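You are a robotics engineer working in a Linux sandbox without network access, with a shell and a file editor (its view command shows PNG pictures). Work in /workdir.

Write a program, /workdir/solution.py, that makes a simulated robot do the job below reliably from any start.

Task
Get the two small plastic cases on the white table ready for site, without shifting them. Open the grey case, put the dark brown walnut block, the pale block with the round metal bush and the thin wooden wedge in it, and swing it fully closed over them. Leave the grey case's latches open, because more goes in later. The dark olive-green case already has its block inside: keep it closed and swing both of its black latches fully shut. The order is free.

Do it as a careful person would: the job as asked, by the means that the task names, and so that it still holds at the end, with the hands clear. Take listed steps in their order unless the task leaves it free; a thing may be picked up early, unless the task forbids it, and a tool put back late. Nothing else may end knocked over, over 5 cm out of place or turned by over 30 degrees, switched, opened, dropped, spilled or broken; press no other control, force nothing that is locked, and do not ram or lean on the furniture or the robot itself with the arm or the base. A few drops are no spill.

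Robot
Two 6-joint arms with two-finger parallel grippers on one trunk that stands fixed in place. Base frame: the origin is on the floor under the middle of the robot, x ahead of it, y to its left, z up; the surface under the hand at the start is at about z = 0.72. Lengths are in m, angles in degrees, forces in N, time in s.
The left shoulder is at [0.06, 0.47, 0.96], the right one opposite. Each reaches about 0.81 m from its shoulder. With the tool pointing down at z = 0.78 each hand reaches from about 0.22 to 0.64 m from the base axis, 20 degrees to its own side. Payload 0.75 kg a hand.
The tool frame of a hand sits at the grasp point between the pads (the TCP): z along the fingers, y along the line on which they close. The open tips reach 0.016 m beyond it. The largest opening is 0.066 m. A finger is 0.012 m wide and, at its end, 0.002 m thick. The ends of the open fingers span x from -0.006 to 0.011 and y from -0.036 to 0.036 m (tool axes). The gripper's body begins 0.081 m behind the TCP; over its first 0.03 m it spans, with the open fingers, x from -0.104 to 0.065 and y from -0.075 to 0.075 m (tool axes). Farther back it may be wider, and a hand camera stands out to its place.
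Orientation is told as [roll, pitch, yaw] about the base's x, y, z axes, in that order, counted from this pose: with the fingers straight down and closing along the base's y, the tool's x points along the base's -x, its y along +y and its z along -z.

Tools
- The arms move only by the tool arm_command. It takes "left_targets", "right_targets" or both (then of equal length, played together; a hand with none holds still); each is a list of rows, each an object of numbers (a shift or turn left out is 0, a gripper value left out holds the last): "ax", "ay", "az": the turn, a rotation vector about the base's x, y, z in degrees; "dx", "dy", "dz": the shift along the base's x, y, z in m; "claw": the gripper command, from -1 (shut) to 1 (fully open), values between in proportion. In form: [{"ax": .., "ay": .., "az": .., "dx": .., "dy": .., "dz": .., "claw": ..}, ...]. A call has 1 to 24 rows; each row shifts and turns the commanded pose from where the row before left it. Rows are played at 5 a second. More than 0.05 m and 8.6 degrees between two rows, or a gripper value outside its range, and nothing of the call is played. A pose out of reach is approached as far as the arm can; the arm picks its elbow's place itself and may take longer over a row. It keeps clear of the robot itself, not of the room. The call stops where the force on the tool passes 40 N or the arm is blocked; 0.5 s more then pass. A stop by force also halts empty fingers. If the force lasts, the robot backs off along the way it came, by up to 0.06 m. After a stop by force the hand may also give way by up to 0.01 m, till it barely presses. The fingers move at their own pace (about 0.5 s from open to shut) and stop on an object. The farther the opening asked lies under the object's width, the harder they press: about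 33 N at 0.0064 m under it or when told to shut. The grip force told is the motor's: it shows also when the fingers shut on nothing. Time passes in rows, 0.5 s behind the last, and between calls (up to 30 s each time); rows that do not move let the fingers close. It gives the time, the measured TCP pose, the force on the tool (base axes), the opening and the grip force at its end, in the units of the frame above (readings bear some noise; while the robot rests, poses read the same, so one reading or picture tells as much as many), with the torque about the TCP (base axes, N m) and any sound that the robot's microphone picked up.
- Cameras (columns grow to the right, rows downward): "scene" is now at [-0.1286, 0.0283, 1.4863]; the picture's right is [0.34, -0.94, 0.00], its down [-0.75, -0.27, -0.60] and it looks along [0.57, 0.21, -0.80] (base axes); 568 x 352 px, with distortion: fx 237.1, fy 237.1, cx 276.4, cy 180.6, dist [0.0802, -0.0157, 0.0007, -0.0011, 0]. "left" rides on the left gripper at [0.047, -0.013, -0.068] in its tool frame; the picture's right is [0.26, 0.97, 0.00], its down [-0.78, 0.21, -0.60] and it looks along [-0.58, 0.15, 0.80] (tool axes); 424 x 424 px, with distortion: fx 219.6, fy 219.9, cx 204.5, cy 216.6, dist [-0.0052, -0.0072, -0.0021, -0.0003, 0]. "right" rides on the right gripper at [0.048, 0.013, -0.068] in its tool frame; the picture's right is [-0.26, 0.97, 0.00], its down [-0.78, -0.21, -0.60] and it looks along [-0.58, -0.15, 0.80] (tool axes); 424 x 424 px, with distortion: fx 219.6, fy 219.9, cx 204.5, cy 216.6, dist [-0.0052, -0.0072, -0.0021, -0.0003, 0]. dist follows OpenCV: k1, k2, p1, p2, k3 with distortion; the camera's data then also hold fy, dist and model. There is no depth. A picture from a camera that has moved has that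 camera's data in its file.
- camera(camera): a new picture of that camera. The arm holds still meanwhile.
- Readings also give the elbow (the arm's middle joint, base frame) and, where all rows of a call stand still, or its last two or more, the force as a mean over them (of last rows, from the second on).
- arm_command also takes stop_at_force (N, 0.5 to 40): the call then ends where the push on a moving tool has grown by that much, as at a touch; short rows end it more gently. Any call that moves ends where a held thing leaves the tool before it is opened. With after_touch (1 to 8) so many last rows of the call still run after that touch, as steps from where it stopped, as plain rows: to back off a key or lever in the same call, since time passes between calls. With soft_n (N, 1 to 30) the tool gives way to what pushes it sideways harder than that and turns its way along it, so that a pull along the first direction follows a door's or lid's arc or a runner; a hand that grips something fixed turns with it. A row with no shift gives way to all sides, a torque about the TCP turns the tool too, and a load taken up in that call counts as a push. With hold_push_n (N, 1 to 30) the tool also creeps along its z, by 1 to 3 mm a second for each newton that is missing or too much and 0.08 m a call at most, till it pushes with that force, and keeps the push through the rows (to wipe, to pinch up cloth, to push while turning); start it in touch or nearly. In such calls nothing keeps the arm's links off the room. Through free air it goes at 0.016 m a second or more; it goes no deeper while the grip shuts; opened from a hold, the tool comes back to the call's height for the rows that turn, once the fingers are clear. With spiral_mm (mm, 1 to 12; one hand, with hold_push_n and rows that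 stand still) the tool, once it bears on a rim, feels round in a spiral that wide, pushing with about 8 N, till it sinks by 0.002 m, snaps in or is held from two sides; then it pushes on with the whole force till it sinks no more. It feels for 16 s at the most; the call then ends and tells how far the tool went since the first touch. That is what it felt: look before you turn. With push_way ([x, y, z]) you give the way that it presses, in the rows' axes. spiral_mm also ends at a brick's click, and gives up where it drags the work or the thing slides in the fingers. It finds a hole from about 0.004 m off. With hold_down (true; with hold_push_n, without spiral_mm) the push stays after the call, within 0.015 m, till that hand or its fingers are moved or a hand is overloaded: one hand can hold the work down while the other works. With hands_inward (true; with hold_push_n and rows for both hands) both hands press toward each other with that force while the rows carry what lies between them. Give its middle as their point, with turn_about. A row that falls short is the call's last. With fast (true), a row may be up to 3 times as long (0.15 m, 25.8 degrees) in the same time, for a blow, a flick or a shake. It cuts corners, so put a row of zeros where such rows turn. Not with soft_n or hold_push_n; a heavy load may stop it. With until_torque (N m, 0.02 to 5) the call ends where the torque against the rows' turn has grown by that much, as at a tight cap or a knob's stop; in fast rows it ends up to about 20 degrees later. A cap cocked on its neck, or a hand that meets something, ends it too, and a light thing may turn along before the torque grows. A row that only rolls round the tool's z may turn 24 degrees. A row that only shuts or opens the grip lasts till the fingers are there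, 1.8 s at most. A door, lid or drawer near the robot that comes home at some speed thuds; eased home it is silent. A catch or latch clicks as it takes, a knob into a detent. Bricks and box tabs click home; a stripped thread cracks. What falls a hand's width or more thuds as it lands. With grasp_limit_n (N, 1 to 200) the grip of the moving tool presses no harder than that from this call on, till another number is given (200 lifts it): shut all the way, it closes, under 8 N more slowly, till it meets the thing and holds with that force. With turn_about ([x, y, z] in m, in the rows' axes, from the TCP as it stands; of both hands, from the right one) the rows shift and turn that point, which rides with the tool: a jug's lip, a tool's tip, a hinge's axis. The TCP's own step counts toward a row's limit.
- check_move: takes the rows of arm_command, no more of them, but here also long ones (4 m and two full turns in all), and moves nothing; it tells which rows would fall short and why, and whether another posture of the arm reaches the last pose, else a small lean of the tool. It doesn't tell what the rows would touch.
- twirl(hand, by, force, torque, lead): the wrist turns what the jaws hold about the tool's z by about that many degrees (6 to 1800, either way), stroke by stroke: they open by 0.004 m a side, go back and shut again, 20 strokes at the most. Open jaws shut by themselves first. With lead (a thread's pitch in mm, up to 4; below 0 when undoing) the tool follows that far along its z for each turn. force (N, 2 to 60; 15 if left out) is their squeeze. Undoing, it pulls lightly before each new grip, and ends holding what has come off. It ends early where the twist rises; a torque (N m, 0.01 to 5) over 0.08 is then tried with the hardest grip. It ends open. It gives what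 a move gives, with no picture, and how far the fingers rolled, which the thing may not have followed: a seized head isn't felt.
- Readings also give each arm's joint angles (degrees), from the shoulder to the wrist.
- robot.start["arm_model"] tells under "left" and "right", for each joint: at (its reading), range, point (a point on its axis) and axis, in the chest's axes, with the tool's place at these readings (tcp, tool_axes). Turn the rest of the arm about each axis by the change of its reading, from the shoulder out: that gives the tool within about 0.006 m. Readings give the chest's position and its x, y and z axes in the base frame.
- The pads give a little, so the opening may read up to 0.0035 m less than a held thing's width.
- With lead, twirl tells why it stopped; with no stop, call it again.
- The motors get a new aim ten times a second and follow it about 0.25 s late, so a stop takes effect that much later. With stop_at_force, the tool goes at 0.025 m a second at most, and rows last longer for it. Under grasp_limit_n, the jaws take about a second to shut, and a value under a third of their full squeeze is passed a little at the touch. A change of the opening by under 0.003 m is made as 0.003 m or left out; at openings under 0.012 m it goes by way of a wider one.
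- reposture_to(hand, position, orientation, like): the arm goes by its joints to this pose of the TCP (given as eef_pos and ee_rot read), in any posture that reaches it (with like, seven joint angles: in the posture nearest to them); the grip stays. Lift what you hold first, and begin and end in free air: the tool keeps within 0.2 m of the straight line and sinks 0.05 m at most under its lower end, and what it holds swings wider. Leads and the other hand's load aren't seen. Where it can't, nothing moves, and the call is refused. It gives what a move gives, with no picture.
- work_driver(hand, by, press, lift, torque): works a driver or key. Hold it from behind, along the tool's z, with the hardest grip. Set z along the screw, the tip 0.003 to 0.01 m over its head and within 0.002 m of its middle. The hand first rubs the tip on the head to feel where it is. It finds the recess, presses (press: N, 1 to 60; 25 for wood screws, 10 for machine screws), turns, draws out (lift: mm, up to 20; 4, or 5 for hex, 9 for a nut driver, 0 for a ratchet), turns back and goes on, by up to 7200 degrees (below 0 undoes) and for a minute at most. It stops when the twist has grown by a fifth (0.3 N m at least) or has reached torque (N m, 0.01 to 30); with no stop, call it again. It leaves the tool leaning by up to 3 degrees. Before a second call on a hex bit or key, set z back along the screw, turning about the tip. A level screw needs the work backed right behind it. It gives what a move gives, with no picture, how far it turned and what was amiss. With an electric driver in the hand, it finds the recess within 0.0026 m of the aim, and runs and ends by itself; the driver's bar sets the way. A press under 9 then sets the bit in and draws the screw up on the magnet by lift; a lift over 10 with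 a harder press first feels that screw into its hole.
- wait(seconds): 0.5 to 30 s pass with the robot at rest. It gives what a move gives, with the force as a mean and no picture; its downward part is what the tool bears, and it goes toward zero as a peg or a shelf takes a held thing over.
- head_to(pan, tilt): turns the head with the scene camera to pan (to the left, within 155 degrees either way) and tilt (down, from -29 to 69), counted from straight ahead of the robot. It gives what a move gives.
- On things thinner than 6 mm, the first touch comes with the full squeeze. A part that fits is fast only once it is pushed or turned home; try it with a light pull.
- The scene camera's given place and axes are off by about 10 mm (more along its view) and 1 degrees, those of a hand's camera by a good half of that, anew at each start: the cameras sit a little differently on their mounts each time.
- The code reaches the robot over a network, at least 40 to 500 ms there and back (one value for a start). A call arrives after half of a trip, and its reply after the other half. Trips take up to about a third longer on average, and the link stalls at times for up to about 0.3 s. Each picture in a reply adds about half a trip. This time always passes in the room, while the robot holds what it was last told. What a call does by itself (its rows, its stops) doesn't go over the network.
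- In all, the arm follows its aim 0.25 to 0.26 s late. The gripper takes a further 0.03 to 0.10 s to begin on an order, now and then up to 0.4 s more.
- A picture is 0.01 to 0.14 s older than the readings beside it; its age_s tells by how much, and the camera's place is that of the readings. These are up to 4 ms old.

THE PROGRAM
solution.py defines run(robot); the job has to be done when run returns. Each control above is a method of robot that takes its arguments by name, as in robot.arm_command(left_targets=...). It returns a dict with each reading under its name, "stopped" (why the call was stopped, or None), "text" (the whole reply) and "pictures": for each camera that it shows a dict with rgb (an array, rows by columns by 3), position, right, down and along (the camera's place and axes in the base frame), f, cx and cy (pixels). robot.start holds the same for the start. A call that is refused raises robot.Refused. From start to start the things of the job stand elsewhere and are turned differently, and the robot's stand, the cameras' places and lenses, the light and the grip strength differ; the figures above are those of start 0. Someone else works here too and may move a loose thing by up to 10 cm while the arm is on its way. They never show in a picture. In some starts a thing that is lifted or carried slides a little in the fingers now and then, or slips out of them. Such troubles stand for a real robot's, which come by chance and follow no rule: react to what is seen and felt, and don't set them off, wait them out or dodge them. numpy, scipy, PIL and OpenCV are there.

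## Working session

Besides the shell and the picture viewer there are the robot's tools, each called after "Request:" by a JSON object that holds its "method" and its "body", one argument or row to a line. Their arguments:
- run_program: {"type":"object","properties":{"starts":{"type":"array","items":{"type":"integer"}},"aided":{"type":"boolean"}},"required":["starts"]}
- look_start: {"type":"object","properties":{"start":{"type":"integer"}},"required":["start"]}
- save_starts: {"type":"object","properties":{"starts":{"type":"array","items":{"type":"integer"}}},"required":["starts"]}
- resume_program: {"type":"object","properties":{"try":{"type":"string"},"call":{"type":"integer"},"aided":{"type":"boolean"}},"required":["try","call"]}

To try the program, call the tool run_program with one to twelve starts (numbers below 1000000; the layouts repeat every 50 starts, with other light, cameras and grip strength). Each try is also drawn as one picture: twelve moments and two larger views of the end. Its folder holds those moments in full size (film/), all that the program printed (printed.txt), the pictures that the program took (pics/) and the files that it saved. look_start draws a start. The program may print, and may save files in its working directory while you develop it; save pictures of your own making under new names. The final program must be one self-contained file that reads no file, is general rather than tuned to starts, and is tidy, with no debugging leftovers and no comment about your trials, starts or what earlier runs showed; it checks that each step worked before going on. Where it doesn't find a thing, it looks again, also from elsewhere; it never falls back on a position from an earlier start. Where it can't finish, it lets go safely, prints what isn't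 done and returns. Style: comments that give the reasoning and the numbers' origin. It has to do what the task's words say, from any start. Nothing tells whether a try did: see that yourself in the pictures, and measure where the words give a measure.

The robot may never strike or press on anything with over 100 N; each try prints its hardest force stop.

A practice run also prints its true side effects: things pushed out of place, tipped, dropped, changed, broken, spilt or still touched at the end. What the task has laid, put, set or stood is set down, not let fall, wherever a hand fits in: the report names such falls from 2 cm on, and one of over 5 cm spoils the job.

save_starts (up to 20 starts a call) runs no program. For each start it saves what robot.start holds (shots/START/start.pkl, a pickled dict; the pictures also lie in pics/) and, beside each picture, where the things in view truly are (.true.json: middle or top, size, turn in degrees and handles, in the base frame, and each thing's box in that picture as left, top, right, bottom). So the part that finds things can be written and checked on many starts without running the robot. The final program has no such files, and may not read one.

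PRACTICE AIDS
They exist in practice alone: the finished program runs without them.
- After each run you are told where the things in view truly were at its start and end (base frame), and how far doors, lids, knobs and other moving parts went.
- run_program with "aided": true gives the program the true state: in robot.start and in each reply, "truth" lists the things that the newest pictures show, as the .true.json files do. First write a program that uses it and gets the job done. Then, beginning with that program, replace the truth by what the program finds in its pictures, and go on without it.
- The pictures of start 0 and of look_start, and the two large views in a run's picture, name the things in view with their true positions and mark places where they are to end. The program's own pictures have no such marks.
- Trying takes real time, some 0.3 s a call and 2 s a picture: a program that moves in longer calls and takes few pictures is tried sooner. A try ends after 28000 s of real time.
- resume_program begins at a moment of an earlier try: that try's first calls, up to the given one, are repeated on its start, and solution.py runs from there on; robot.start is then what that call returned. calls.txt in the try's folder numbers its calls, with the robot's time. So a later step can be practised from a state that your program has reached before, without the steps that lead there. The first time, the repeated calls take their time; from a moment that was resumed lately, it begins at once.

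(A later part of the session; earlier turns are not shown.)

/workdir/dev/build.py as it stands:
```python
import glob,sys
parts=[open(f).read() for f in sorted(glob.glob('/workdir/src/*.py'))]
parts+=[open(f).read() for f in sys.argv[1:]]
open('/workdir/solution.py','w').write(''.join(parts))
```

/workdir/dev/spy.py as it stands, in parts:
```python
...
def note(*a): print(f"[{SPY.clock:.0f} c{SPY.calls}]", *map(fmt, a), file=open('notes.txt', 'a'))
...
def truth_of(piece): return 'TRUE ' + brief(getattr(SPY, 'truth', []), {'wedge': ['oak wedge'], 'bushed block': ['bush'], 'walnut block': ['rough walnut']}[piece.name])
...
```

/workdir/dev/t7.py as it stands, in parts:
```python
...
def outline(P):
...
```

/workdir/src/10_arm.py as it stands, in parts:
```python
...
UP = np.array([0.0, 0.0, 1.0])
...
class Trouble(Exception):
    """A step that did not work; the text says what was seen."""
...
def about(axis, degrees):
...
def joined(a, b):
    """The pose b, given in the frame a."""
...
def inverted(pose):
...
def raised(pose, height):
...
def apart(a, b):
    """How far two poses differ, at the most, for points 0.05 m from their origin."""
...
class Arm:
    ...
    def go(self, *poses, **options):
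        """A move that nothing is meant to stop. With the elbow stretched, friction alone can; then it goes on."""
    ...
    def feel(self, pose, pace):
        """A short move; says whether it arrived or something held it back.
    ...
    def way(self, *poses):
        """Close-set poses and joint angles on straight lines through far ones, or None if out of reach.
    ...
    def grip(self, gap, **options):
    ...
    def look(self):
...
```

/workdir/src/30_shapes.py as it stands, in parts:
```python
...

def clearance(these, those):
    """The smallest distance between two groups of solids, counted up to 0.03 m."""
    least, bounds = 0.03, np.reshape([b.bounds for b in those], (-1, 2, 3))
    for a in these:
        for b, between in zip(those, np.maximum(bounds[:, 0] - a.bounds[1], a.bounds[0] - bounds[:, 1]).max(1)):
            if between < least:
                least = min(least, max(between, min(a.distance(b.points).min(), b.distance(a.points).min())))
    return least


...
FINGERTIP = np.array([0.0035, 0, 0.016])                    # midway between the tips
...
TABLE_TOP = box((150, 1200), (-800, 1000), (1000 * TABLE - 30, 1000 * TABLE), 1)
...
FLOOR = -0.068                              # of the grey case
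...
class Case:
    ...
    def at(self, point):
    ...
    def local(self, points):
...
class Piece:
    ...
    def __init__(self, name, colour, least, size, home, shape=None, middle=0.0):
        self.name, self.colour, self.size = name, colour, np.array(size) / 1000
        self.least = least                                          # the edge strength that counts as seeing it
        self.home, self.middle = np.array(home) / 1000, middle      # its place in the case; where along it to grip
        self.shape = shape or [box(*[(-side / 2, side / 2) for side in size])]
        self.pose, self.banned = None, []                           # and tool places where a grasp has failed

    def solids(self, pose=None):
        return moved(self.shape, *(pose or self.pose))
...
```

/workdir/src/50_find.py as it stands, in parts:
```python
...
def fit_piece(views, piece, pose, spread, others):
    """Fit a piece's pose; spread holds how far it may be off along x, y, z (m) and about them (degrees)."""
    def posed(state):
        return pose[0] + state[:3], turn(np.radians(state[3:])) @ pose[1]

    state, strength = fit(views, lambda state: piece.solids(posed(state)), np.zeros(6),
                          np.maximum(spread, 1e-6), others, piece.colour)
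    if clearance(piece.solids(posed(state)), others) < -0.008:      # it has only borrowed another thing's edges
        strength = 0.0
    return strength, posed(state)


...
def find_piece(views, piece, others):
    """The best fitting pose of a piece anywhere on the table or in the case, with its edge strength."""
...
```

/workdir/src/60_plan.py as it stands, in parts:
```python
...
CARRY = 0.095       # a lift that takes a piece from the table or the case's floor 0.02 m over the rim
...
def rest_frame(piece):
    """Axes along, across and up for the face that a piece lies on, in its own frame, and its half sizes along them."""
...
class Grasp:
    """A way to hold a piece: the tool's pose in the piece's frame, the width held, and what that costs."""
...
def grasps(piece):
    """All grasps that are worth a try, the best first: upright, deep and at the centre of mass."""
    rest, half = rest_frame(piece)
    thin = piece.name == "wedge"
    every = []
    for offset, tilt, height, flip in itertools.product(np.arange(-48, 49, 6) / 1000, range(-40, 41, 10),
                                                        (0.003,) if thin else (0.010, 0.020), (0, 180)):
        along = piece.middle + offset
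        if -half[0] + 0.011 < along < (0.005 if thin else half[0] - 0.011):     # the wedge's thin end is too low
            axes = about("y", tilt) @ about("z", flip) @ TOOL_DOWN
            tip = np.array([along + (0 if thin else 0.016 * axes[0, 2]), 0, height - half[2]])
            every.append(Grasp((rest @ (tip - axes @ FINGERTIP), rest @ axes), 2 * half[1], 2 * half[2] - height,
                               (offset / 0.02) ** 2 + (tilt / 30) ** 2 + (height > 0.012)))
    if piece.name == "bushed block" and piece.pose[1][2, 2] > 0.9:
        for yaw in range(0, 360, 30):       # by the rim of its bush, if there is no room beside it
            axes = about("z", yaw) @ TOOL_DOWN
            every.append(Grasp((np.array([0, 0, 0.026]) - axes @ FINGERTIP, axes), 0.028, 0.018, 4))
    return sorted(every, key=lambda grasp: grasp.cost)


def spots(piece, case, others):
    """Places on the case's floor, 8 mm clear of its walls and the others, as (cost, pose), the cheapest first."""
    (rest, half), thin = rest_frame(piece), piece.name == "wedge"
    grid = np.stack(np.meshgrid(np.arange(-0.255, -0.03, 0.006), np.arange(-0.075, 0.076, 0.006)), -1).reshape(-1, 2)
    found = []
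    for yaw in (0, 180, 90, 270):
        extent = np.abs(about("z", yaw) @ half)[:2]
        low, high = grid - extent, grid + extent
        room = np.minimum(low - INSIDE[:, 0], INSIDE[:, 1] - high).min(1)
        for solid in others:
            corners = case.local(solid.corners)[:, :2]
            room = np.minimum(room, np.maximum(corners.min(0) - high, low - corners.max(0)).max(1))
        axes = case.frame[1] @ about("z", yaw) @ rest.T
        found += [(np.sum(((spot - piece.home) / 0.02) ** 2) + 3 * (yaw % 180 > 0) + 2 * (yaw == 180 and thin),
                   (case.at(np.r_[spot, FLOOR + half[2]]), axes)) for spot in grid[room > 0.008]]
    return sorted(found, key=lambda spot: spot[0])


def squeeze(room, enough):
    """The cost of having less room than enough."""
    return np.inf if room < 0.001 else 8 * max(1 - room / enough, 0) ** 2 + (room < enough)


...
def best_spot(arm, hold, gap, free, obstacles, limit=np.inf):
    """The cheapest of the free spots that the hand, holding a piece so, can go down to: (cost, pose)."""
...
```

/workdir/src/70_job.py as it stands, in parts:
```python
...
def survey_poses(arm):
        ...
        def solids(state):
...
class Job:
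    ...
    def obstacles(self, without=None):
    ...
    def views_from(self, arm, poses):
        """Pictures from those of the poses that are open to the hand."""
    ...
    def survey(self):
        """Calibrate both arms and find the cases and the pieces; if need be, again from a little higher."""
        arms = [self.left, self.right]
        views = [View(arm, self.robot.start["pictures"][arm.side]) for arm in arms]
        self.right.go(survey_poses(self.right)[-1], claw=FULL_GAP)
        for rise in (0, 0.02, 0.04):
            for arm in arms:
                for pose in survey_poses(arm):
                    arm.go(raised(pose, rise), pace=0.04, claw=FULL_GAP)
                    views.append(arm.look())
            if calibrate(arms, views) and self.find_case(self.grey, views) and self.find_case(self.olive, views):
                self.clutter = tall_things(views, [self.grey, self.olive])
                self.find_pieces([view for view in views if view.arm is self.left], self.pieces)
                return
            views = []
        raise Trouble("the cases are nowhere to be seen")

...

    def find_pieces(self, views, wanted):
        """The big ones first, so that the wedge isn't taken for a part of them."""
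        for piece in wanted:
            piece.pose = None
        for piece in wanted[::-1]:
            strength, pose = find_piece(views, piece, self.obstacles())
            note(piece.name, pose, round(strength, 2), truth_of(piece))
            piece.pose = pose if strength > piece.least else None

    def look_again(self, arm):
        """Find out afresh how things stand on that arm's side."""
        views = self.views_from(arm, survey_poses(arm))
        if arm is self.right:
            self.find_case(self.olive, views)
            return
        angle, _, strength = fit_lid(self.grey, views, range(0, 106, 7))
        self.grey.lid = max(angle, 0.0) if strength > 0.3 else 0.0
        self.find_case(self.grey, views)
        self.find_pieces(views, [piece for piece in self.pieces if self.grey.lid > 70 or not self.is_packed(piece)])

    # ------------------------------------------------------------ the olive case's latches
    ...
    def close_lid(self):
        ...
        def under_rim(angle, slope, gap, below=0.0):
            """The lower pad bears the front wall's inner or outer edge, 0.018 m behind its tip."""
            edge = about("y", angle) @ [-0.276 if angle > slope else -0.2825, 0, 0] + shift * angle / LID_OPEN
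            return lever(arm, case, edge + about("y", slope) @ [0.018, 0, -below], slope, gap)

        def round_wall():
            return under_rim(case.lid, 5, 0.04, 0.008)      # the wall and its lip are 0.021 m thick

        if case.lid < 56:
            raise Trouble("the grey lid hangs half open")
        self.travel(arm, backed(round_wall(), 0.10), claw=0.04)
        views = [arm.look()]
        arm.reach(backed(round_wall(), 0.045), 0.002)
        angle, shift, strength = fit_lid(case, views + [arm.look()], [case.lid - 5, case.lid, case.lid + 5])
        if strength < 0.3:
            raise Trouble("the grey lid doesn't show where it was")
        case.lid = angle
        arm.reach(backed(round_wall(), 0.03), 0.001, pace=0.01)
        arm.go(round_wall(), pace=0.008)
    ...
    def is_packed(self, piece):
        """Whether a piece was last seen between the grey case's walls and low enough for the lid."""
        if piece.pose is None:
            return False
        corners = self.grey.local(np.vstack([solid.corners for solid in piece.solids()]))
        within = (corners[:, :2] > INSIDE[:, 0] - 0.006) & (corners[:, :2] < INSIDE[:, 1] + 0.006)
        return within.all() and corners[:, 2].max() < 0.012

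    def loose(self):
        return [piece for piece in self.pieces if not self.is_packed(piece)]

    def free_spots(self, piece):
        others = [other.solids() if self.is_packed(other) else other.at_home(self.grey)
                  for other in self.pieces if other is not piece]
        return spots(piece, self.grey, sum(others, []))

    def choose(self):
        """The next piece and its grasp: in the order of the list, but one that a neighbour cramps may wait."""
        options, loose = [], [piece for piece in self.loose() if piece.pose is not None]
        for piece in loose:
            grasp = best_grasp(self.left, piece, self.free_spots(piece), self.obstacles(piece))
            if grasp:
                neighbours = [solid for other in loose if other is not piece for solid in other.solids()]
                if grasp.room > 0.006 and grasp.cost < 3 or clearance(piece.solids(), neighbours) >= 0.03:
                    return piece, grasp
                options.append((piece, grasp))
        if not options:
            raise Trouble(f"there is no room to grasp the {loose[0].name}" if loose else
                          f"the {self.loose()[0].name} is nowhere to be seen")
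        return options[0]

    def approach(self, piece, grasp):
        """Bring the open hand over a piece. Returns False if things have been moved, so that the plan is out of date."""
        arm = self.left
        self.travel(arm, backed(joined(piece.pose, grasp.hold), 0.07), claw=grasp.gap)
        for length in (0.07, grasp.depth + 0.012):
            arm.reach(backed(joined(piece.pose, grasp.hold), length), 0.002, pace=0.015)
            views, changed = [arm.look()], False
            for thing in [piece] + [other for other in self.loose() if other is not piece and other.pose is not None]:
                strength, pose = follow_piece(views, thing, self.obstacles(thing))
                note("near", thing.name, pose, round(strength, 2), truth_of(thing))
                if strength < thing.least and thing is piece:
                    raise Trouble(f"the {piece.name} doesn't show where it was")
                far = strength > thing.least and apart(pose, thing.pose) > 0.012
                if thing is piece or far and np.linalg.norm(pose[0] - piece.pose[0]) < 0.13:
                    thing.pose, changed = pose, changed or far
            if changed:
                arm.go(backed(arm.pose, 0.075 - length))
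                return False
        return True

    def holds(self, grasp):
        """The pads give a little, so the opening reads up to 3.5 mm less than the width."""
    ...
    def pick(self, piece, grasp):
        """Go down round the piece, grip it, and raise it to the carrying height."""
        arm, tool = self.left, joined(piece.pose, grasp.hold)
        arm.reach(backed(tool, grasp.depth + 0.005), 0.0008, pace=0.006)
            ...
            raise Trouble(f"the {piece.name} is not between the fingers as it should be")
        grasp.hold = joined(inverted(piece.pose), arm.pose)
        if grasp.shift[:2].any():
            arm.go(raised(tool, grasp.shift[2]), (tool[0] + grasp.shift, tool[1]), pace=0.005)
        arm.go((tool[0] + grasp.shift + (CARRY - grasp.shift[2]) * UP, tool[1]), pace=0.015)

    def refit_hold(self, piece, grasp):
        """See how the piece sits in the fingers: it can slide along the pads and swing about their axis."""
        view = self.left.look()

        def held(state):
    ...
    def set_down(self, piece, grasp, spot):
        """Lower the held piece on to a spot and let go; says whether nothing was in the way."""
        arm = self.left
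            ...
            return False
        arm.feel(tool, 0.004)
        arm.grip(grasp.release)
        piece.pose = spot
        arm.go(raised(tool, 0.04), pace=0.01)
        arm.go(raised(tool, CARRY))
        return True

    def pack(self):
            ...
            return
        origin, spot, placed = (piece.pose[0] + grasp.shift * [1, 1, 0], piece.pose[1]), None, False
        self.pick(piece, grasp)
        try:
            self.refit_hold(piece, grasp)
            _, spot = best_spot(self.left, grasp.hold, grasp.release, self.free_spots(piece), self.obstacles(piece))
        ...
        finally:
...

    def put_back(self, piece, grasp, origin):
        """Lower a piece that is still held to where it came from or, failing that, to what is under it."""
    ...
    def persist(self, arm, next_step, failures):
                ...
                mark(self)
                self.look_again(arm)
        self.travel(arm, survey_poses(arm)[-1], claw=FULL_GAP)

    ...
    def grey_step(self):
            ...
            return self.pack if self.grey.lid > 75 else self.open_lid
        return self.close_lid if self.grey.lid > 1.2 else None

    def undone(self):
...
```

```bash
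cd /workdir && python3 - <<'EOF'
p='src/50_find.py'; s=open(p).read()
s=s.replace('''    if clearance(piece.solids(posed(state)), others) < -0.008:      # it has only borrowed another thing's edges
''','''    if clearance(piece.solids(posed(state)), others + [TABLE_TOP]) < -0.008:    # it has only borrowed other edges
''')
open(p,'w').write(s)

p='src/30_shapes.py'; s=open(p).read()
s=s.replace('''        self.pose, self.banned = None, []                           # and tool places where a grasp has failed
''','''        self.pose, self.banned = None, []                           # and tool places where a grasp has failed
        self.fallen = False                                         # whether it last left the hand by slipping out
''')
open(p,'w').write(s)

p='src/60_plan.py'; s=open(p).read()
s=s.replace('''    thin = piece.name == "wedge"
    every = []
''','''    thin, outline, every = piece.name == "wedge", piece.shape[0].points @ rest, []
''')
s=s.replace('''            every.append(Grasp((rest @ (tip - axes @ FINGERTIP), rest @ axes), 2 * half[1], 2 * half[2] - height,
''','''            width = np.ptp(outline[np.abs(outline[:, 0] - tip[0]) < 0.006, 1])
            every.append(Grasp((rest @ (tip - axes @ FINGERTIP), rest @ axes), width, 2 * half[2] - height,
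''')
s=s.replace('''    found = []
    for yaw in (0, 180, 90, 270):
        extent = np.abs(about("z", yaw) @ half)[:2]
        low, high = grid - extent, grid + extent
''','''    found = []
    for yaw in (0, 180, 90, 270):
        own = all_corners(piece.shape) @ rest @ about("z", yaw).T
        low, high = grid + own.min(0)[:2], grid + own.max(0)[:2]
''')
s=s.replace("(case.at(np.r_[spot, FLOOR + half[2]]), axes)) for spot","(case.at(np.r_[spot, FLOOR - own[:, 2].min()]), axes)) for spot")
s=s.replace('''    (rest, half), thin = rest_frame(piece), piece.name == "wedge"
''','''    rest, thin = rest_frame(piece)[0], piece.name == "wedge"
''')
s=s.replace('''def squeeze(room''','''def spots_on(block, wedge):
    """Places for the wedge on top of a block, for when the fingers no longer fit in beside the blocks."""
    (rest, half), (own, thickness) = rest_frame(block), rest_frame(wedge)
    return [(6, joined(joined(block.pose, (rest @ UP * (half[2] + thickness[2]), rest)), (np.zeros(3), about("z", yaw) @ own.T)))
            for yaw in (0, 180) if half[2] + thickness[2] < 0.036]      # so that it stays under the rim


def squeeze(room''')
open(p,'w').write(s)

p='src/30_shapes.py'; s=open(p).read()
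s=s.replace('''def clearance(these''','''def all_corners(solids):
    return np.vstack([solid.corners for solid in solids])


def clearance(these''')
open(p,'w').write(s)

p='src/70_job.py'; s=open(p).read()
s=s.replace("self.grey.local(np.vstack([solid.corners for solid in piece.solids()]))","self.grey.local(all_corners(piece.solids()))")
s=s.replace('''        return [piece for piece in self.pieces if not self.is_packed(piece)]
''','''        """The pieces that have yet to be set down in the case."""
        return [piece for piece in self.pieces if piece.fallen or not self.is_packed(piece)]
''')
s=s.replace('''        return spots(piece, self.grey, sum(others, []))
''','''        free, (wedge, _, walnut) = spots(piece, self.grey, sum(others, [])), self.pieces
        if piece is wedge and walnut not in self.loose():
            free += spots_on(walnut, wedge)
        return sorted(free, key=lambda spot: spot[0])
''')
s=s.replace("far = strength > thing.least and apart(pose, thing.pose) > 0.012","far = strength > thing.least + 0.05 * (thing is not piece) and apart(pose, thing.pose) > 0.012")
s=s.replace('''        self.pick(piece, grasp)
        try:
''','''        self.pick(piece, grasp)
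        try:
''')
open(p,'w').write(s)
p='src/60_plan.py'; s=open(p).read()
s=s.replace("    return sorted(found, key=lambda spot: spot[0])\n","    return found\n").replace("as (cost, pose), the cheapest first.","as (cost, pose).")
open(p,'w').write(s)
EOF
sed -n '/def pack/,/def put_back/p' src/70_job.py | head -5; python3 dev/t25.py "[0,6,8]"
```

```text
    def pack(self):
        """Take one more piece to the case. If it can't be set down there, it goes back to where it was."""
        piece, grasp = self.choose()
        note("pack", piece.name, "cost", round(grasp.cost, 1), "room", round(grasp.room * 1000), "hold", (grasp.hold[0] * 1000).round(), "shift", (grasp.shift * 1000).round())
        if not self.approach(piece, grasp):
0 [683. 256.] 2s wed c0.0 x-18 t0 r19/17 e70 | bus c1.1 x3 t10 r8/15 e100 | wal c0.5 x-9 t10 r21/15 e63
6 [682. 206.] 3s bus c0.2 x-9 t10 r10/15 e74 | wed c1.8 x8 t30 r4/4 e79 | wal c0.2 x9 t10 r21/12 e66
8 [682. 206.] 3s wed c0.0 x-12 t0 r11/17 e60 | bus c4.0 x2 t0 r10/16 e84 | wal c6.9 x51 t10 r4/9 e78
```

```bash
cd /workdir && grep -h "STOPPED\|HEARD" runs/023_start6/notes.txt runs/02[45]_start6/notes.txt | cut -c1-220; python3 - <<'EOF'
p='src/70_job.py'; s=open(p).read()
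def rep(a,b):
    global s
    assert s.count(a)==1,(s.count(a),a); s=s.replace(a,b)
rep('''self.find_pieces([view for view in views if view.arm is self.left], self.pieces)''','''self.find_pieces([view for view in views if view.arm is self.left])''')
rep('''    def find_pieces(self, views, wanted):
        """The big ones first, so that the wedge isn't taken for a part of them."""
        for piece in wanted:
            piece.pose = None
        for piece in wanted[::-1]:
            strength, pose = find_piece(views, piece, self.obstacles())
            note(piece.name, pose, round(strength, 2), truth_of(piece))
            piece.pose = pose if strength > piece.least else None

    def look_again(self, arm):
        """Find out afresh how things stand on that arm's side."""
        views = self.views_from(arm, survey_poses(arm))
''','''    def find_pieces(self, views):
        """Search for the loose pieces: the big ones first, so that the wedge isn't taken for a part of them."""
        loose = self.loose()
        for piece in loose:
            piece.pose = None
        for piece in self.pieces:
            if piece not in loose:      # it is in the case, but a falling one may have nudged it
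                strength, pose = fit_piece(views, piece, piece.pose, [0.008, 0.008, 0.002, 0, 0, 8], self.obstacles(piece))
                piece.pose = pose if strength > piece.least else piece.pose
        for piece in loose[::-1]:
            strength, pose = find_piece(views, piece, self.obstacles())
            note(piece.name, pose, round(strength, 2), truth_of(piece))
            piece.pose = pose if strength > piece.least else None

    def look_again(self, arm, shift):
        """Find out afresh how things stand on that arm's side, from the first places shifted by so much."""
        views = self.views_from(arm, [(place + shift, axes) for place, axes in survey_poses(arm)])
''')
rep('''        self.find_pieces(views, [piece for piece in self.pieces if self.grey.lid > 70 or not self.is_packed(piece)])
''','''        self.find_pieces(views)
''')
rep('''        if case.lid < 56:
            raise Trouble("the grey lid hangs half open")
''','')
rep('''        return self.close_lid if self.grey.lid > 1.2 else None
''','''        return self.close_lid if self.grey.lid > 60 else self.open_lid if self.grey.lid > 1.2 else None
''')
rep('''                options.append((piece, grasp))
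        if not options:
''','''                options.append((piece, grasp))
            elif self.is_packed(piece):
                piece.fallen = False
                raise Trouble(f"the {piece.name} fell into the case, and there is no room to lift it and set it down")
        if not options:
''')
rep('''        """Go down round the piece, grip it, and raise it to the carrying height."""
''','''        """Go down round the piece and grip it."""
''')
rep('''        grasp.hold = joined(inverted(piece.pose), arm.pose)
        if grasp.shift[:2].any():
            arm.go(raised(tool, grasp.shift[2]), (tool[0] + grasp.shift, tool[1]), pace=0.005)
        arm.go((tool[0] + grasp.shift + (CARRY - grasp.shift[2]) * UP, tool[1]), pace=0.015)
''','''        grasp.hold = joined(inverted(piece.pose), arm.pose)

    def lift(self, piece, grasp):
        arm, tool = self.left, self.left.pose
        if grasp.shift[:2].any():
            arm.go(raised(tool, grasp.shift[2]), (tool[0] + grasp.shift, tool[1]), pace=0.005)
        arm.go((tool[0] + grasp.shift + (CARRY - grasp.shift[2]) * UP, tool[1]), pace=0.015)
        self.refit_hold(piece, grasp)
''')
rep('''        arm.feel(tool, 0.004)
        arm.grip(grasp.release)
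        piece.pose = spot
        arm.go(raised(tool, 0.04), pace=0.01)
        arm.go(raised(tool, CARRY))
        return True
''','''        arm.feel(tool, 0.004)
        return self.holds(grasp)
''')
rep('''        """Lower the held piece on to a spot and let go; says whether nothing was in the way."""''','''        """Lower the held piece on to a spot; says whether it got there."""''')
i=s.index('        origin, spot, placed = '); j=s.index('    def put_back')
s=s[:i]+'''        arm, origin, placed = self.left, (piece.pose[0] + grasp.shift * [1, 1, 0], piece.pose[1]), False
        self.pick(piece, grasp)
        try:
            self.lift(piece, grasp)
            _, spot = best_spot(arm, grasp.hold, grasp.release, self.free_spots(piece), self.obstacles(piece))
            placed = spot is not None and self.set_down(piece, grasp, spot)
        finally:
            if not placed and self.holds(grasp):
                self.put_back(piece, grasp, origin)
            piece.pose, piece.fallen = None, not self.holds(grasp)
        if not placed:
            raise Trouble(f"the {piece.name} could not be set down in the case")
        arm.grip(grasp.release)
        arm.go(raised(joined(spot, grasp.hold), 0.04), pace=0.01)
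        arm.go(raised(joined(spot, grasp.hold), CARRY))
        strength, pose = fit_piece([arm.look()], piece, spot, [0.004, 0.004, 0.003, 0, 0, 3], self.obstacles())
        note("set", pose, ((pose[0] - spot[0]) * 1000).round(1), round(strength, 2), truth_of(piece))
        if strength < piece.least:
            raise Trouble(f"the {piece.name} doesn't show where it was set down")
        piece.pose = pose

'''+s[j:]
rep('''                self.look_again(arm)
''','''                self.look_again(arm, about("z", 135 * failures) @ [0.02, 0, 0])
''')
open(p,'w').write(s)
EOF
python3 dev/build.py dev/spy.py
```

```text
[87 c51] HEARD click
[107 c66] HEARD click
[179 c105] STOPPED stopped in row 8 (left hand): the held thing left the tool; the commanded pose is now the measured one
[179 c105] HEARD thud
[180 c96] STOPPED stopped in row 8 (left hand): the held thing left the tool; the commanded pose is now the measured one
[180 c96] STOPPED stopped in row 8 (left hand): the held thing left the tool; the commanded pose is now the measured one
```

Request:
{"method": "run_program", "body": {
  "starts": [13,14,15,16,17,18,19,20],
  "aided": true
}}

```text
start 13: the program ran to its end; ended at 331 s after 201 calls; force stops 0; side effects: none; picture: runs/030_start13/film.png
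truly, at the start (base frame, m): rough walnut block middle [0.417, 0.441, 0.74], turned -94.0 degrees; bushed block middle [0.305, 0.3, 0.741], turned 90.0 degrees; left latch middle [0.374, 0.03, 0.804], turned to 70.0 degrees (shut 0.0, open 70.0); right latch middle [0.374, -0.111, 0.804], turned to 70.0 degrees (shut 0.0, open 70.0); oak wedge middle [0.295, 0.024, 0.729], turned 172.0 degrees; pull jig case lid middle [0.537, 0.255, 0.815], turned to -0.0 degrees (shut 0.0, open 105.0); right latch middle [0.365, 0.183, 0.765], turned to 70.0 degrees (shut 0.0, open 70.0); left latch middle [0.364, 0.324, 0.765], turned to 70.0 degrees (shut 0.0, open 70.0); brass bush middle [0.304, 0.3, 0.765], slid to 0.0 (shut 0.0, open 0.016); hinge jig case lid middle [0.548, -0.04, 0.854], turned to -0.0 degrees (shut 0.0, open 105.0); pull jig case middle [0.519, 0.255, 0.757], turned -90.0 degrees; shop rag middle [0.468, 0.201, 0.721], its own corners [[0.614, 0.09, 0.721], [0.572, 0.345, 0.721], [0.332, 0.31, 0.721], [0.373, 0.054, 0.721]], 100% lying open; hinge jig case middle [0.529, -0.04, 0.776], turned -90.0 degrees; nut driver middle [0.335, 0.629, 0.853], turned 90.0 degrees; battery pack middle [0.712, 0.31, 0.758], turned 90.0 degrees
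truly, at the end (base frame, m): left latch middle [0.4, 0.029, 0.825], turned to 0.0 degrees (shut 0.0, open 70.0); right latch middle [0.401, -0.111, 0.824], turned to 0.0 degrees (shut 0.0, open 70.0); left latch middle [0.364, 0.324, 0.765], turned to 70.0 degrees (shut 0.0, open 70.0); nut driver middle [0.335, 0.629, 0.853], turned 90.0 degrees; right latch middle [0.364, 0.183, 0.765], turned to 70.0 degrees (shut 0.0, open 70.0); pull jig case lid middle [0.537, 0.254, 0.815], turned to -0.0 degrees (shut 0.0, open 105.0); pull jig case middle [0.519, 0.254, 0.757], turned -90.0 degrees; shop rag middle [0.468, 0.201, 0.721], its own corners [[0.614, 0.09, 0.721], [0.572, 0.345, 0.721], [0.333, 0.31, 0.721], [0.373, 0.054, 0.721]], 100% lying open; hinge jig case lid middle [0.548, -0.041, 0.854], turned to -0.0 degrees (shut 0.0, open 105.0)
truly, parts that move: left latch turns from 0 (shut) to 70 (open) degrees: 70 at the start, 17.5 to 70 on the way, 17.5 at the end; right latch turns from 0 (shut) to 70 (open) degrees: 70 at the start, 0 to 70 on the way, 0 at the end; pull jig case lid turns from 0 (shut) to 105 (open) degrees: -0 at the start, -0 to 82.1 on the way, -0 at the end; right latch turns from 0 (shut) to 70 (open) degrees: 70 at the start, 70 to 70 on the way, 70 at the end; left latch turns from 0 (shut) to 70 (open) degrees: 70 at the start, 70 to 70 on the way, 70 at the end; brass bush slides from 0 (shut) to 16 (open) mm: 0 at the start, 0 to 0 on the way, 0 at the end; hinge jig case lid turns from 0 (shut) to 105 (open) degrees: -0 at the start, -0 to -0 on the way, -0 at the end; left latch turns from 0 (shut) to 70 (open) degrees: 0.1 at the start, 0 to 0.1 on the way, 0 at the end
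Done.
cpu 35

start 14: the program ran to its end; ended at 414 s after 206 calls; force stops 0; side effects: none; picture: runs/030_start14/film.png
truly, at the start (base frame, m): rough walnut block middle [0.344, 0.4, 0.74], turned -179.0 degrees; bushed block middle [0.308, 0.305, 0.74], turned 79.0 degrees; left latch middle [0.374, -0.02, 0.804], turned to 70.0 degrees (shut 0.0, open 70.0); right latch middle [0.374, -0.16, 0.804], turned to 70.0 degrees (shut 0.0, open 70.0); oak wedge middle [0.3, 0.109, 0.729], turned 108.0 degrees; left latch middle [0.363, 0.274, 0.765], turned to 70.0 degrees (shut 0.0, open 70.0); right latch middle [0.364, 0.133, 0.765], turned to 70.0 degrees (shut 0.0, open 70.0); brass bush middle [0.308, 0.305, 0.765], slid to 0.0 (shut 0.0, open 0.016); pull jig case lid middle [0.537, 0.205, 0.815], turned to -0.0 degrees (shut 0.0, open 105.0); hinge jig case lid middle [0.548, -0.09, 0.854], turned to -0.0 degrees (shut 0.0, open 105.0); shop rag middle [0.468, 0.151, 0.721], its own corners [[0.613, 0.04, 0.721], [0.572, 0.295, 0.721], [0.332, 0.26, 0.721], [0.373, 0.005, 0.721]], 100% lying open; pull jig case middle [0.519, 0.205, 0.757], turned -90.0 degrees; hinge jig case middle [0.529, -0.09, 0.776], turned -90.0 degrees; nut driver middle [0.335, 0.579, 0.853], turned 90.0 degrees; battery pack middle [0.712, 0.26, 0.758], turned 90.0 degrees
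truly, at the end (base frame, m): left latch middle [0.401, -0.02, 0.825], turned to 0.1 degrees (shut 0.0, open 70.0); right latch middle [0.401, -0.161, 0.824], turned to 0.0 degrees (shut 0.0, open 70.0); nut driver middle [0.335, 0.579, 0.853], turned 90.0 degrees; left latch middle [0.362, 0.273, 0.765], turned to 70.0 degrees (shut 0.0, open 70.0); right latch middle [0.364, 0.132, 0.765], turned to 70.0 degrees (shut 0.0, open 70.0); pull jig case lid middle [0.536, 0.205, 0.815], turned to -0.0 degrees (shut 0.0, open 105.0); hinge jig case lid middle [0.548, -0.09, 0.854], turned to -0.0 degrees (shut 0.0, open 105.0); pull jig case middle [0.518, 0.205, 0.757], turned -89.0 degrees; shop rag middle [0.468, 0.151, 0.721], its own corners [[0.613, 0.04, 0.721], [0.572, 0.295, 0.721], [0.332, 0.26, 0.721], [0.373, 0.005, 0.721]], 100% lying open; tool tote middle [0.398, 0.712, 0.888], turned 90.0 degrees; hinge jig case middle [0.529, -0.09, 0.776], turned -90.0 degrees; screwdriver middle [0.42, 0.713, 0.74], turned 90.0 degrees
truly, parts that move: left latch turns from 0 (shut) to 70 (open) degrees: 70 at the start, 0.1 to 70 on the way, 0.1 at the end; right latch turns from 0 (shut) to 70 (open) degrees: 70 at the start, 0 to 70 on the way, 0 at the end; left latch turns from 0 (shut) to 70 (open) degrees: 70 at the start, 70 to 70 on the way, 70 at the end; right latch turns from 0 (shut) to 70 (open) degrees: 70 at the start, 70 to 70 on the way, 70 at the end; brass bush slides from 0 (shut) to 16 (open) mm: 0 at the start, 0 to 0 on the way, 0 at the end; pull jig case lid turns from 0 (shut) to 105 (open) degrees: -0 at the start, -0 to 80.9 on the way, -0 at the end; hinge jig case lid turns from 0 (shut) to 105 (open) degrees: -0 at the start, -0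 to -0 on the way, -0 at the end; right latch turns from 0 (shut) to 70 (open) degrees: 0.1 at the start, 0 to 0.1 on the way, 0 at the end
Done.
cpu 37

start 15: the program ran to its end; ended at 349 s after 210 calls; force stops 0; side effects: none; picture: runs/030_start15/film.png
truly, at the start (base frame, m): rough walnut block middle [0.435, 0.406, 0.74], turned 171.0 degrees; bushed block middle [0.355, 0.269, 0.741], turned 178.0 degrees; left latch middle [0.424, -0.02, 0.804], turned to 70.0 degrees (shut 0.0, open 70.0); right latch middle [0.424, -0.161, 0.804], turned to 70.0 degrees (shut 0.0, open 70.0); oak wedge middle [0.35, 0.09, 0.729], turned 90.0 degrees; right latch middle [0.415, 0.133, 0.765], turned to 70.0 degrees (shut 0.0, open 70.0); brass bush middle [0.354, 0.269, 0.765], slid to 0.0 (shut 0.0, open 0.016); left latch middle [0.414, 0.274, 0.765], turned to 69.8 degrees (shut 0.0, open 70.0); hinge jig case lid middle [0.598, -0.09, 0.854], turned to -0.0 degrees (shut 0.0, open 105.0); pull jig case lid middle [0.588, 0.205, 0.815], turned to -0.0 degrees (shut 0.0, open 105.0); shop rag middle [0.518, 0.151, 0.721], its own corners [[0.663, 0.04, 0.721], [0.622, 0.295, 0.721], [0.382, 0.26, 0.721], [0.423, 0.004, 0.721]], 100% lying open; hinge jig case middle [0.579, -0.09, 0.776], turned -90.0 degrees; pull jig case middle [0.569, 0.205, 0.757], turned -90.0 degrees; nut driver middle [0.385, 0.579, 0.853], turned 90.0 degrees
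truly, at the end (base frame, m): left latch middle [0.451, -0.02, 0.825], turned to 0.1 degrees (shut 0.0, open 70.0); right latch middle [0.451, -0.161, 0.824], turned to 0.0 degrees (shut 0.0, open 70.0); nut driver middle [0.385, 0.579, 0.853], turned 90.0 degrees; left latch middle [0.411, 0.277, 0.766], turned to 68.9 degrees (shut 0.0, open 70.0); right latch middle [0.409, 0.137, 0.765], turned to 70.0 degrees (shut 0.0, open 70.0); pull jig case lid middle [0.583, 0.204, 0.815], turned to -0.0 degrees (shut 0.0, open 105.0); hinge jig case lid middle [0.598, -0.09, 0.854], turned to -0.0 degrees (shut 0.0, open 105.0); pull jig case middle [0.565, 0.205, 0.757], turned -91.0 degrees; shop rag middle [0.518, 0.151, 0.721], its own corners [[0.663, 0.04, 0.721], [0.622, 0.295, 0.721], [0.382, 0.26, 0.721], [0.423, 0.004, 0.721]], 100% lying open; tool tote middle [0.449, 0.711, 0.888], turned 90.0 degrees
truly, parts that move: left latch turns from 0 (shut) to 70 (open) degrees: 70 at the start, 0.1 to 70 on the way, 0.1 at the end; right latch turns from 0 (shut) to 70 (open) degrees: 70 at the start, 0 to 70 on the way, 0 at the end; right latch turns from 0 (shut) to 70 (open) degrees: 70 at the start, 70 to 70 on the way, 70 at the end; brass bush slides from 0 (shut) to 16 (open) mm: 0 at the start, 0 to 0 on the way, 0 at the end; left latch turns from 0 (shut) to 70 (open) degrees: 69.8 at the start, 68.4 to 69.8 on the way, 68.4 at the end; hinge jig case lid turns from 0 (shut) to 105 (open) degrees: -0 at the start, -0 to -0 on the way, -0 at the end; pull jig case lid turns from 0 (shut) to 105 (open) degrees: -0 at the start, -0 to 82.9 on the way, -0 at the end; right latch turns from 0 (shut) to 70 (open) degrees: 70 at the start, 70 to 70 on the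 way, 70 at the end
Done.
cpu 32

start 16: the program ran to its end; ended at 353 s after 205 calls; force stops 0; side effects: none; picture: runs/030_start16/film.png
truly, at the start (base frame, m): rough walnut block middle [0.365, 0.447, 0.74], turned 145.0 degrees; bushed block middle [0.308, 0.267, 0.741], turned 74.0 degrees; left latch middle [0.374, 0.03, 0.804], turned to 70.0 degrees (shut 0.0, open 70.0); right latch middle [0.374, -0.111, 0.804], turned to 70.0 degrees (shut 0.0, open 70.0); oak wedge middle [0.291, 0.017, 0.729], turned -157.0 degrees; pull jig case lid middle [0.537, 0.255, 0.815], turned to -0.0 degrees (shut 0.0, open 105.0); left latch middle [0.363, 0.324, 0.765], turned to 70.0 degrees (shut 0.0, open 70.0); brass bush middle [0.307, 0.267, 0.765], slid to 0.0 (shut 0.0, open 0.016); right latch middle [0.364, 0.183, 0.765], turned to 70.0 degrees (shut 0.0, open 70.0); pull jig case middle [0.519, 0.255, 0.757], turned -90.0 degrees; shop rag middle [0.468, 0.201, 0.721], its own corners [[0.614, 0.09, 0.721], [0.572, 0.345, 0.721], [0.332, 0.31, 0.721], [0.373, 0.054, 0.721]], 100% lying open; hinge jig case lid middle [0.548, -0.04, 0.854], turned to -0.0 degrees (shut 0.0, open 105.0); nut driver middle [0.335, 0.629, 0.853], turned 90.0 degrees; hinge jig case middle [0.529, -0.04, 0.776], turned -90.0 degrees; battery pack middle [0.712, 0.31, 0.758], turned 90.0 degrees
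truly, at the end (base frame, m): left latch middle [0.401, 0.03, 0.825], turned to 0.1 degrees (shut 0.0, open 70.0); right latch middle [0.401, -0.111, 0.824], turned to 0.0 degrees (shut 0.0, open 70.0); left latch middle [0.364, 0.323, 0.765], turned to 70.0 degrees (shut 0.0, open 70.0); nut driver middle [0.335, 0.629, 0.853], turned 90.0 degrees; right latch middle [0.364, 0.183, 0.765], turned to 70.0 degrees (shut 0.0, open 70.0); pull jig case lid middle [0.537, 0.254, 0.815], turned to -0.0 degrees (shut 0.0, open 105.0); pull jig case middle [0.519, 0.254, 0.757], turned -90.0 degrees; shop rag middle [0.468, 0.201, 0.721], its own corners [[0.613, 0.09, 0.721], [0.572, 0.345, 0.721], [0.332, 0.31, 0.721], [0.373, 0.054, 0.721]], 100% lying open; hinge jig case lid middle [0.548, -0.04, 0.854], turned to -0.0 degrees (shut 0.0, open 105.0)
truly, parts that move: left latch turns from 0 (shut) to 70 (open) degrees: 70 at the start, 0.1 to 70 on the way, 0.1 at the end; right latch turns from 0 (shut) to 70 (open) degrees: 70 at the start, 0 to 70 on the way, 0 at the end; pull jig case lid turns from 0 (shut) to 105 (open) degrees: -0 at the start, -0 to 81.9 on the way, -0 at the end; left latch turns from 0 (shut) to 70 (open) degrees: 70 at the start, 70 to 70 on the way, 70 at the end; brass bush slides from 0 (shut) to 16 (open) mm: 0 at the start, 0 to 0 on the way, 0 at the end; right latch turns from 0 (shut) to 70 (open) degrees: 70 at the start, 70 to 70 on the way, 70 at the end; hinge jig case lid turns from 0 (shut) to 105 (open) degrees: -0 at the start, -0 to -0 on the way, -0 at the end; right latch turns from 0 (shut) to 70 (open) degrees: 60.8 at the start, 60.8 to 60.8 on the way, 60.8 at the end
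Done.
cpu 35

start 17: the program ran to its end; ended at 364 s after 213 calls; force stops 0; side effects: none; picture: runs/030_start17/film.png
truly, at the start (base frame, m): rough walnut block middle [0.454, 0.409, 0.74], turned 95.0 degrees; bushed block middle [0.313, 0.37, 0.74], turned -71.0 degrees; left latch middle [0.374, -0.02, 0.804], turned to 70.0 degrees (shut 0.0, open 70.0); right latch middle [0.374, -0.161, 0.804], turned to 70.0 degrees (shut 0.0, open 70.0); oak wedge middle [0.3, 0.09, 0.729], turned 90.0 degrees; hinge jig case lid middle [0.548, -0.09, 0.854], turned to -0.0 degrees (shut 0.0, open 105.0); hinge jig case middle [0.529, -0.09, 0.776], turned -90.0 degrees; right latch middle [0.364, 0.133, 0.765], turned to 70.0 degrees (shut 0.0, open 70.0); left latch middle [0.363, 0.274, 0.765], turned to 70.0 degrees (shut 0.0, open 70.0); pull jig case lid middle [0.537, 0.205, 0.815], turned to -0.0 degrees (shut 0.0, open 105.0); brass bush middle [0.313, 0.37, 0.765], slid to 0.0 (shut 0.0, open 0.016); shop rag middle [0.468, 0.151, 0.721], its own corners [[0.614, 0.04, 0.721], [0.572, 0.295, 0.721], [0.332, 0.26, 0.721], [0.373, 0.004, 0.721]], 100% lying open; pull jig case middle [0.519, 0.205, 0.757], turned -90.0 degrees; nut driver middle [0.335, 0.579, 0.853], turned 90.0 degrees
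truly, at the end (base frame, m): left latch middle [0.401, -0.02, 0.825], turned to 0.1 degrees (shut 0.0, open 70.0); right latch middle [0.401, -0.161, 0.824], turned to 0.0 degrees (shut 0.0, open 70.0); nut driver middle [0.335, 0.579, 0.853], turned 90.0 degrees; left latch middle [0.363, 0.273, 0.765], turned to 70.0 degrees (shut 0.0, open 70.0); pull jig case lid middle [0.537, 0.204, 0.815], turned to -0.0 degrees (shut 0.0, open 105.0); right latch middle [0.364, 0.132, 0.765], turned to 70.0 degrees (shut 0.0, open 70.0); hinge jig case lid middle [0.548, -0.09, 0.854], turned to -0.0 degrees (shut 0.0, open 105.0); pull jig case middle [0.519, 0.204, 0.757], turned -90.0 degrees; shop rag middle [0.468, 0.151, 0.721], its own corners [[0.613, 0.04, 0.721], [0.572, 0.295, 0.721], [0.332, 0.26, 0.721], [0.373, 0.004, 0.721]], 100% lying open; tool tote middle [0.399, 0.711, 0.888], turned 90.0 degrees; screwdriver middle [0.421, 0.712, 0.74], turned 90.0 degrees; hinge jig case middle [0.529, -0.09, 0.776], turned -90.0 degrees; screwdriver middle [0.453, 0.712, 0.74], turned 90.0 degrees; plywood strip middle [0.583, 0.593, 0.765], turned 95.0 degrees
truly, parts that move: left latch turns from 0 (shut) to 70 (open) degrees: 70 at the start, 0.1 to 70 on the way, 0.1 at the end; right latch turns from 0 (shut) to 70 (open) degrees: 70 at the start, 0 to 70 on the way, 0 at the end; hinge jig case lid turns from 0 (shut) to 105 (open) degrees: -0 at the start, -0 to -0 on the way, -0 at the end; right latch turns from 0 (shut) to 70 (open) degrees: 70 at the start, 70 to 70 on the way, 70 at the end; left latch turns from 0 (shut) to 70 (open) degrees: 70 at the start, 70 to 70 on the way, 70 at the end; pull jig case lid turns from 0 (shut) to 105 (open) degrees: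 -0 at the start, -0 to 82.4 on the way, -0 at the end; brass bush slides from 0 (shut) to 16 (open) mm: 0 at the start, 0 to 0 on the way, 0 at the end; right latch turns from 0 (shut) to 70 (open) degrees: 70 at the start, 70 to 70 on the way, 70 at the end
Done.
cpu 38

start 18: the program ran to its end; ended at 379 s after 227 calls; force stops 0; side effects: none; picture: runs/030_start18/film.png
truly, at the start (base frame, m): rough walnut block middle [0.386, 0.452, 0.74], turned -151.0 degrees; bushed block middle [0.306, 0.313, 0.741], turned -70.0 degrees; left latch middle [0.374, 0.03, 0.804], turned to 70.0 degrees (shut 0.0, open 70.0); right latch middle [0.374, -0.11, 0.804], turned to 70.0 degrees (shut 0.0, open 70.0); oak wedge middle [0.309, 0.098, 0.729], turned 94.0 degrees; left latch middle [0.364, 0.324, 0.765], turned to 70.0 degrees (shut 0.0, open 70.0); pull jig case lid middle [0.537, 0.255, 0.815], turned to -0.0 degrees (shut 0.0, open 105.0); brass bush middle [0.305, 0.313, 0.766], slid to 0.0 (shut 0.0, open 0.016); right latch middle [0.365, 0.183, 0.765], turned to 70.0 degrees (shut 0.0, open 70.0); hinge jig case lid middle [0.548, -0.04, 0.854], turned to -0.0 degrees (shut 0.0, open 105.0); nut driver middle [0.335, 0.629, 0.853], turned 90.0 degrees; nut driver middle [0.44, 0.629, 0.853], turned 90.0 degrees; pull jig case middle [0.519, 0.255, 0.757], turned -90.0 degrees; shop rag middle [0.468, 0.201, 0.721], its own corners [[0.613, 0.09, 0.721], [0.572, 0.345, 0.721], [0.332, 0.31, 0.721], [0.373, 0.055, 0.721]], 100% lying open; hinge jig case middle [0.529, -0.04, 0.776], turned -90.0 degrees
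truly, at the end (base frame, m): left latch middle [0.401, 0.03, 0.825], turned to 0.1 degrees (shut 0.0, open 70.0); right latch middle [0.401, -0.111, 0.824], turned to 0.0 degrees (shut 0.0, open 70.0); left latch middle [0.363, 0.325, 0.765], turned to 70.0 degrees (shut 0.0, open 70.0); nut driver middle [0.335, 0.629, 0.853], turned 90.0 degrees; right latch middle [0.363, 0.184, 0.765], turned to 70.0 degrees (shut 0.0, open 70.0); pull jig case lid middle [0.536, 0.255, 0.815], turned to -0.0 degrees (shut 0.0, open 105.0); pull jig case middle [0.518, 0.255, 0.757], turned -90.0 degrees; shop rag middle [0.468, 0.201, 0.721], its own corners [[0.613, 0.09, 0.721], [0.572, 0.345, 0.721], [0.332, 0.31, 0.721], [0.373, 0.054, 0.721]], 100% lying open; hinge jig case lid middle [0.548, -0.04, 0.854], turned to -0.0 degrees (shut 0.0, open 105.0)
truly, parts that move: left latch turns from 0 (shut) to 70 (open) degrees: 70 at the start, 0.1 to 70 on the way, 0.1 at the end; right latch turns from 0 (shut) to 70 (open) degrees: 70 at the start, 0 to 70 on the way, 0 at the end; left latch turns from 0 (shut) to 70 (open) degrees: 70 at the start, 69.9 to 70 on the way, 70 at the end; pull jig case lid turns from 0 (shut) to 105 (open) degrees: -0 at the start, -0 to 82.3 on the way, -0 at the end; brass bush slides from 0 (shut) to 16 (open) mm: 0 at the start, 0 to 0 on the way, 0 at the end; right latch turns from 0 (shut) to 70 (open) degrees: 70 at the start, 70 to 70 on the way, 70 at the end; hinge jig case lid turns from 0 (shut) to 105 (open) degrees: -0 at the start, -0 to -0 on the way, -0 at the end; right latch turns from 0 (shut) to 70 (open) degrees: 70 at the start, 70 to 70 on the way, 70 at the end
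A step failed: the walnut block doesn't show where it was.
Done.
cpu 43

start 19: the program ran to its end; ended at 397 s after 215 calls; force stops 0; side effects: none; picture: runs/030_start19/film.png
truly, at the start (base frame, m): rough walnut block middle [0.363, 0.443, 0.74], turned 7.0 degrees; bushed block middle [0.305, 0.3, 0.741], turned 90.0 degrees; left latch middle [0.374, 0.03, 0.804], turned to 70.0 degrees (shut 0.0, open 70.0); right latch middle [0.374, -0.111, 0.804], turned to 70.0 degrees (shut 0.0, open 70.0); oak wedge middle [0.308, 0.131, 0.729], turned -98.0 degrees; hinge jig case lid middle [0.548, -0.04, 0.854], turned to -0.0 degrees (shut 0.0, open 105.0); right latch middle [0.365, 0.183, 0.765], turned to 70.0 degrees (shut 0.0, open 70.0); brass bush middle [0.304, 0.3, 0.765], slid to 0.0 (shut 0.0, open 0.016); pull jig case lid middle [0.537, 0.255, 0.815], turned to -0.0 degrees (shut 0.0, open 105.0); left latch middle [0.364, 0.324, 0.765], turned to 70.0 degrees (shut 0.0, open 70.0); hinge jig case middle [0.529, -0.04, 0.776], turned -90.0 degrees; shop rag middle [0.468, 0.201, 0.721], its own corners [[0.614, 0.09, 0.721], [0.572, 0.345, 0.721], [0.332, 0.31, 0.721], [0.373, 0.054, 0.721]], 100% lying open; pull jig case middle [0.519, 0.255, 0.757], turned -90.0 degrees; nut driver middle [0.335, 0.629, 0.853], turned 90.0 degrees
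truly, at the end (base frame, m): left latch middle [0.401, 0.03, 0.825], turned to 0.1 degrees (shut 0.0, open 70.0); right latch middle [0.401, -0.111, 0.824], turned to 0.0 degrees (shut 0.0, open 70.0); left latch middle [0.364, 0.324, 0.765], turned to 70.0 degrees (shut 0.0, open 70.0); nut driver middle [0.335, 0.629, 0.853], turned 90.0 degrees; right latch middle [0.364, 0.184, 0.765], turned to 70.0 degrees (shut 0.0, open 70.0); pull jig case lid middle [0.537, 0.254, 0.815], turned to -0.0 degrees (shut 0.0, open 105.0); pull jig case middle [0.519, 0.254, 0.757], turned -90.0 degrees; shop rag middle [0.468, 0.201, 0.721], its own corners [[0.614, 0.09, 0.721], [0.572, 0.345, 0.721], [0.332, 0.31, 0.721], [0.373, 0.054, 0.721]], 100% lying open; hinge jig case lid middle [0.548, -0.04, 0.854], turned to -0.0 degrees (shut 0.0, open 105.0)
truly, parts that move: left latch turns from 0 (shut) to 70 (open) degrees: 70 at the start, 0.1 to 70 on the way, 0.1 at the end; right latch turns from 0 (shut) to 70 (open) degrees: 70 at the start, 0 to 70 on the way, 0 at the end; hinge jig case lid turns from 0 (shut) to 105 (open) degrees: -0 at the start, -0 to -0 on the way, -0 at the end; right latch turns from 0 (shut) to 70 (open) degrees: 70 at the start, 70 to 70 on the way, 70 at the end; brass bush slides from 0 (shut) to 16 (open) mm: 0 at the start, 0 to 0 on the way, 0 at the end; pull jig case lid turns from 0 (shut) to 105 (open) degrees: -0 at the start, -0 to 81.7 on the way, -0 at the end; left latch turns from 0 (shut) to 70 (open) degrees: 70 at the start, 70 to 70 on the way, 70 at the end; right latch turns from 0 (shut) to 70 (open) degrees: 70 at the start, 70 to 70 on the way, 70 at the end
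Done.
cpu 37

start 20: the program ran to its end; ended at 359 s after 208 calls; force stops 0; side effects: none; picture: runs/030_start20/film.png
truly, at the start (base frame, m): rough walnut block middle [0.352, 0.366, 0.74], turned -3.0 degrees; bushed block middle [0.307, 0.262, 0.741], turned 107.0 degrees; left latch middle [0.374, -0.02, 0.804], turned to 70.0 degrees (shut 0.0, open 70.0); right latch middle [0.374, -0.161, 0.804], turned to 70.0 degrees (shut 0.0, open 70.0); oak wedge middle [0.3, 0.09, 0.729], turned 90.0 degrees; right latch middle [0.364, 0.133, 0.765], turned to 70.0 degrees (shut 0.0, open 70.0); pull jig case lid middle [0.537, 0.205, 0.815], turned to -0.0 degrees (shut 0.0, open 105.0); left latch middle [0.363, 0.274, 0.765], turned to 70.0 degrees (shut 0.0, open 70.0); brass bush middle [0.306, 0.262, 0.766], slid to 0.0 (shut 0.0, open 0.016); hinge jig case lid middle [0.548, -0.09, 0.854], turned to -0.0 degrees (shut 0.0, open 105.0); shop rag middle [0.468, 0.151, 0.721], its own corners [[0.614, 0.04, 0.721], [0.572, 0.295, 0.721], [0.332, 0.26, 0.721], [0.373, 0.004, 0.721]], 100% lying open; pull jig case middle [0.519, 0.205, 0.757], turned -90.0 degrees; hinge jig case middle [0.529, -0.09, 0.776], turned -90.0 degrees; nut driver middle [0.335, 0.579, 0.853], turned 90.0 degrees; battery pack middle [0.712, 0.26, 0.758], turned 90.0 degrees
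truly, at the end (base frame, m): left latch middle [0.401, -0.02, 0.825], turned to 0.1 degrees (shut 0.0, open 70.0); right latch middle [0.401, -0.161, 0.824], turned to 0.0 degrees (shut 0.0, open 70.0); nut driver middle [0.335, 0.579, 0.853], turned 90.0 degrees; left latch middle [0.362, 0.274, 0.765], turned to 70.0 degrees (shut 0.0, open 70.0); right latch middle [0.363, 0.133, 0.765], turned to 70.0 degrees (shut 0.0, open 70.0); pull jig case lid middle [0.536, 0.205, 0.815], turned to -0.0 degrees (shut 0.0, open 105.0); hinge jig case lid middle [0.548, -0.09, 0.854], turned to -0.0 degrees (shut 0.0, open 105.0); pull jig case middle [0.518, 0.205, 0.757], turned -90.0 degrees; shop rag middle [0.468, 0.151, 0.721], its own corners [[0.614, 0.04, 0.721], [0.572, 0.295, 0.721], [0.332, 0.26, 0.721], [0.373, 0.004, 0.721]], 100% lying open; tool tote middle [0.399, 0.711, 0.888], turned 90.0 degrees; hinge jig case middle [0.529, -0.09, 0.776], turned -90.0 degrees; screwdriver middle [0.453, 0.712, 0.74], turned 90.0 degrees
truly, parts that move: left latch turns from 0 (shut) to 70 (open) degrees: 70 at the start, 0.1 to 70 on the way, 0.1 at the end; right latch turns from 0 (shut) to 70 (open) degrees: 70 at the start, 0 to 70 on the way, 0 at the end; right latch turns from 0 (shut) to 70 (open) degrees: 70 at the start, 70 to 70 on the way, 70 at the end; pull jig case lid turns from 0 (shut) to 105 (open) degrees: -0 at the start, -0 to 82 on the way, -0 at the end; left latch turns from 0 (shut) to 70 (open) degrees: 70 at the start, 69.7 to 70 on the way, 70 at the end; brass bush slides from 0 (shut) to 16 (open) mm: 0 at the start, 0 to 0 on the way, 0 at the end; hinge jig case lid turns from 0 (shut) to 105 (open) degrees: -0 at the start, -0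 to -0 on the way, -0 at the end; right latch turns from 0 (shut) to 70 (open) degrees: 70 at the start, 70 to 70 on the way, 70 at the end
Done.
cpu 34
```

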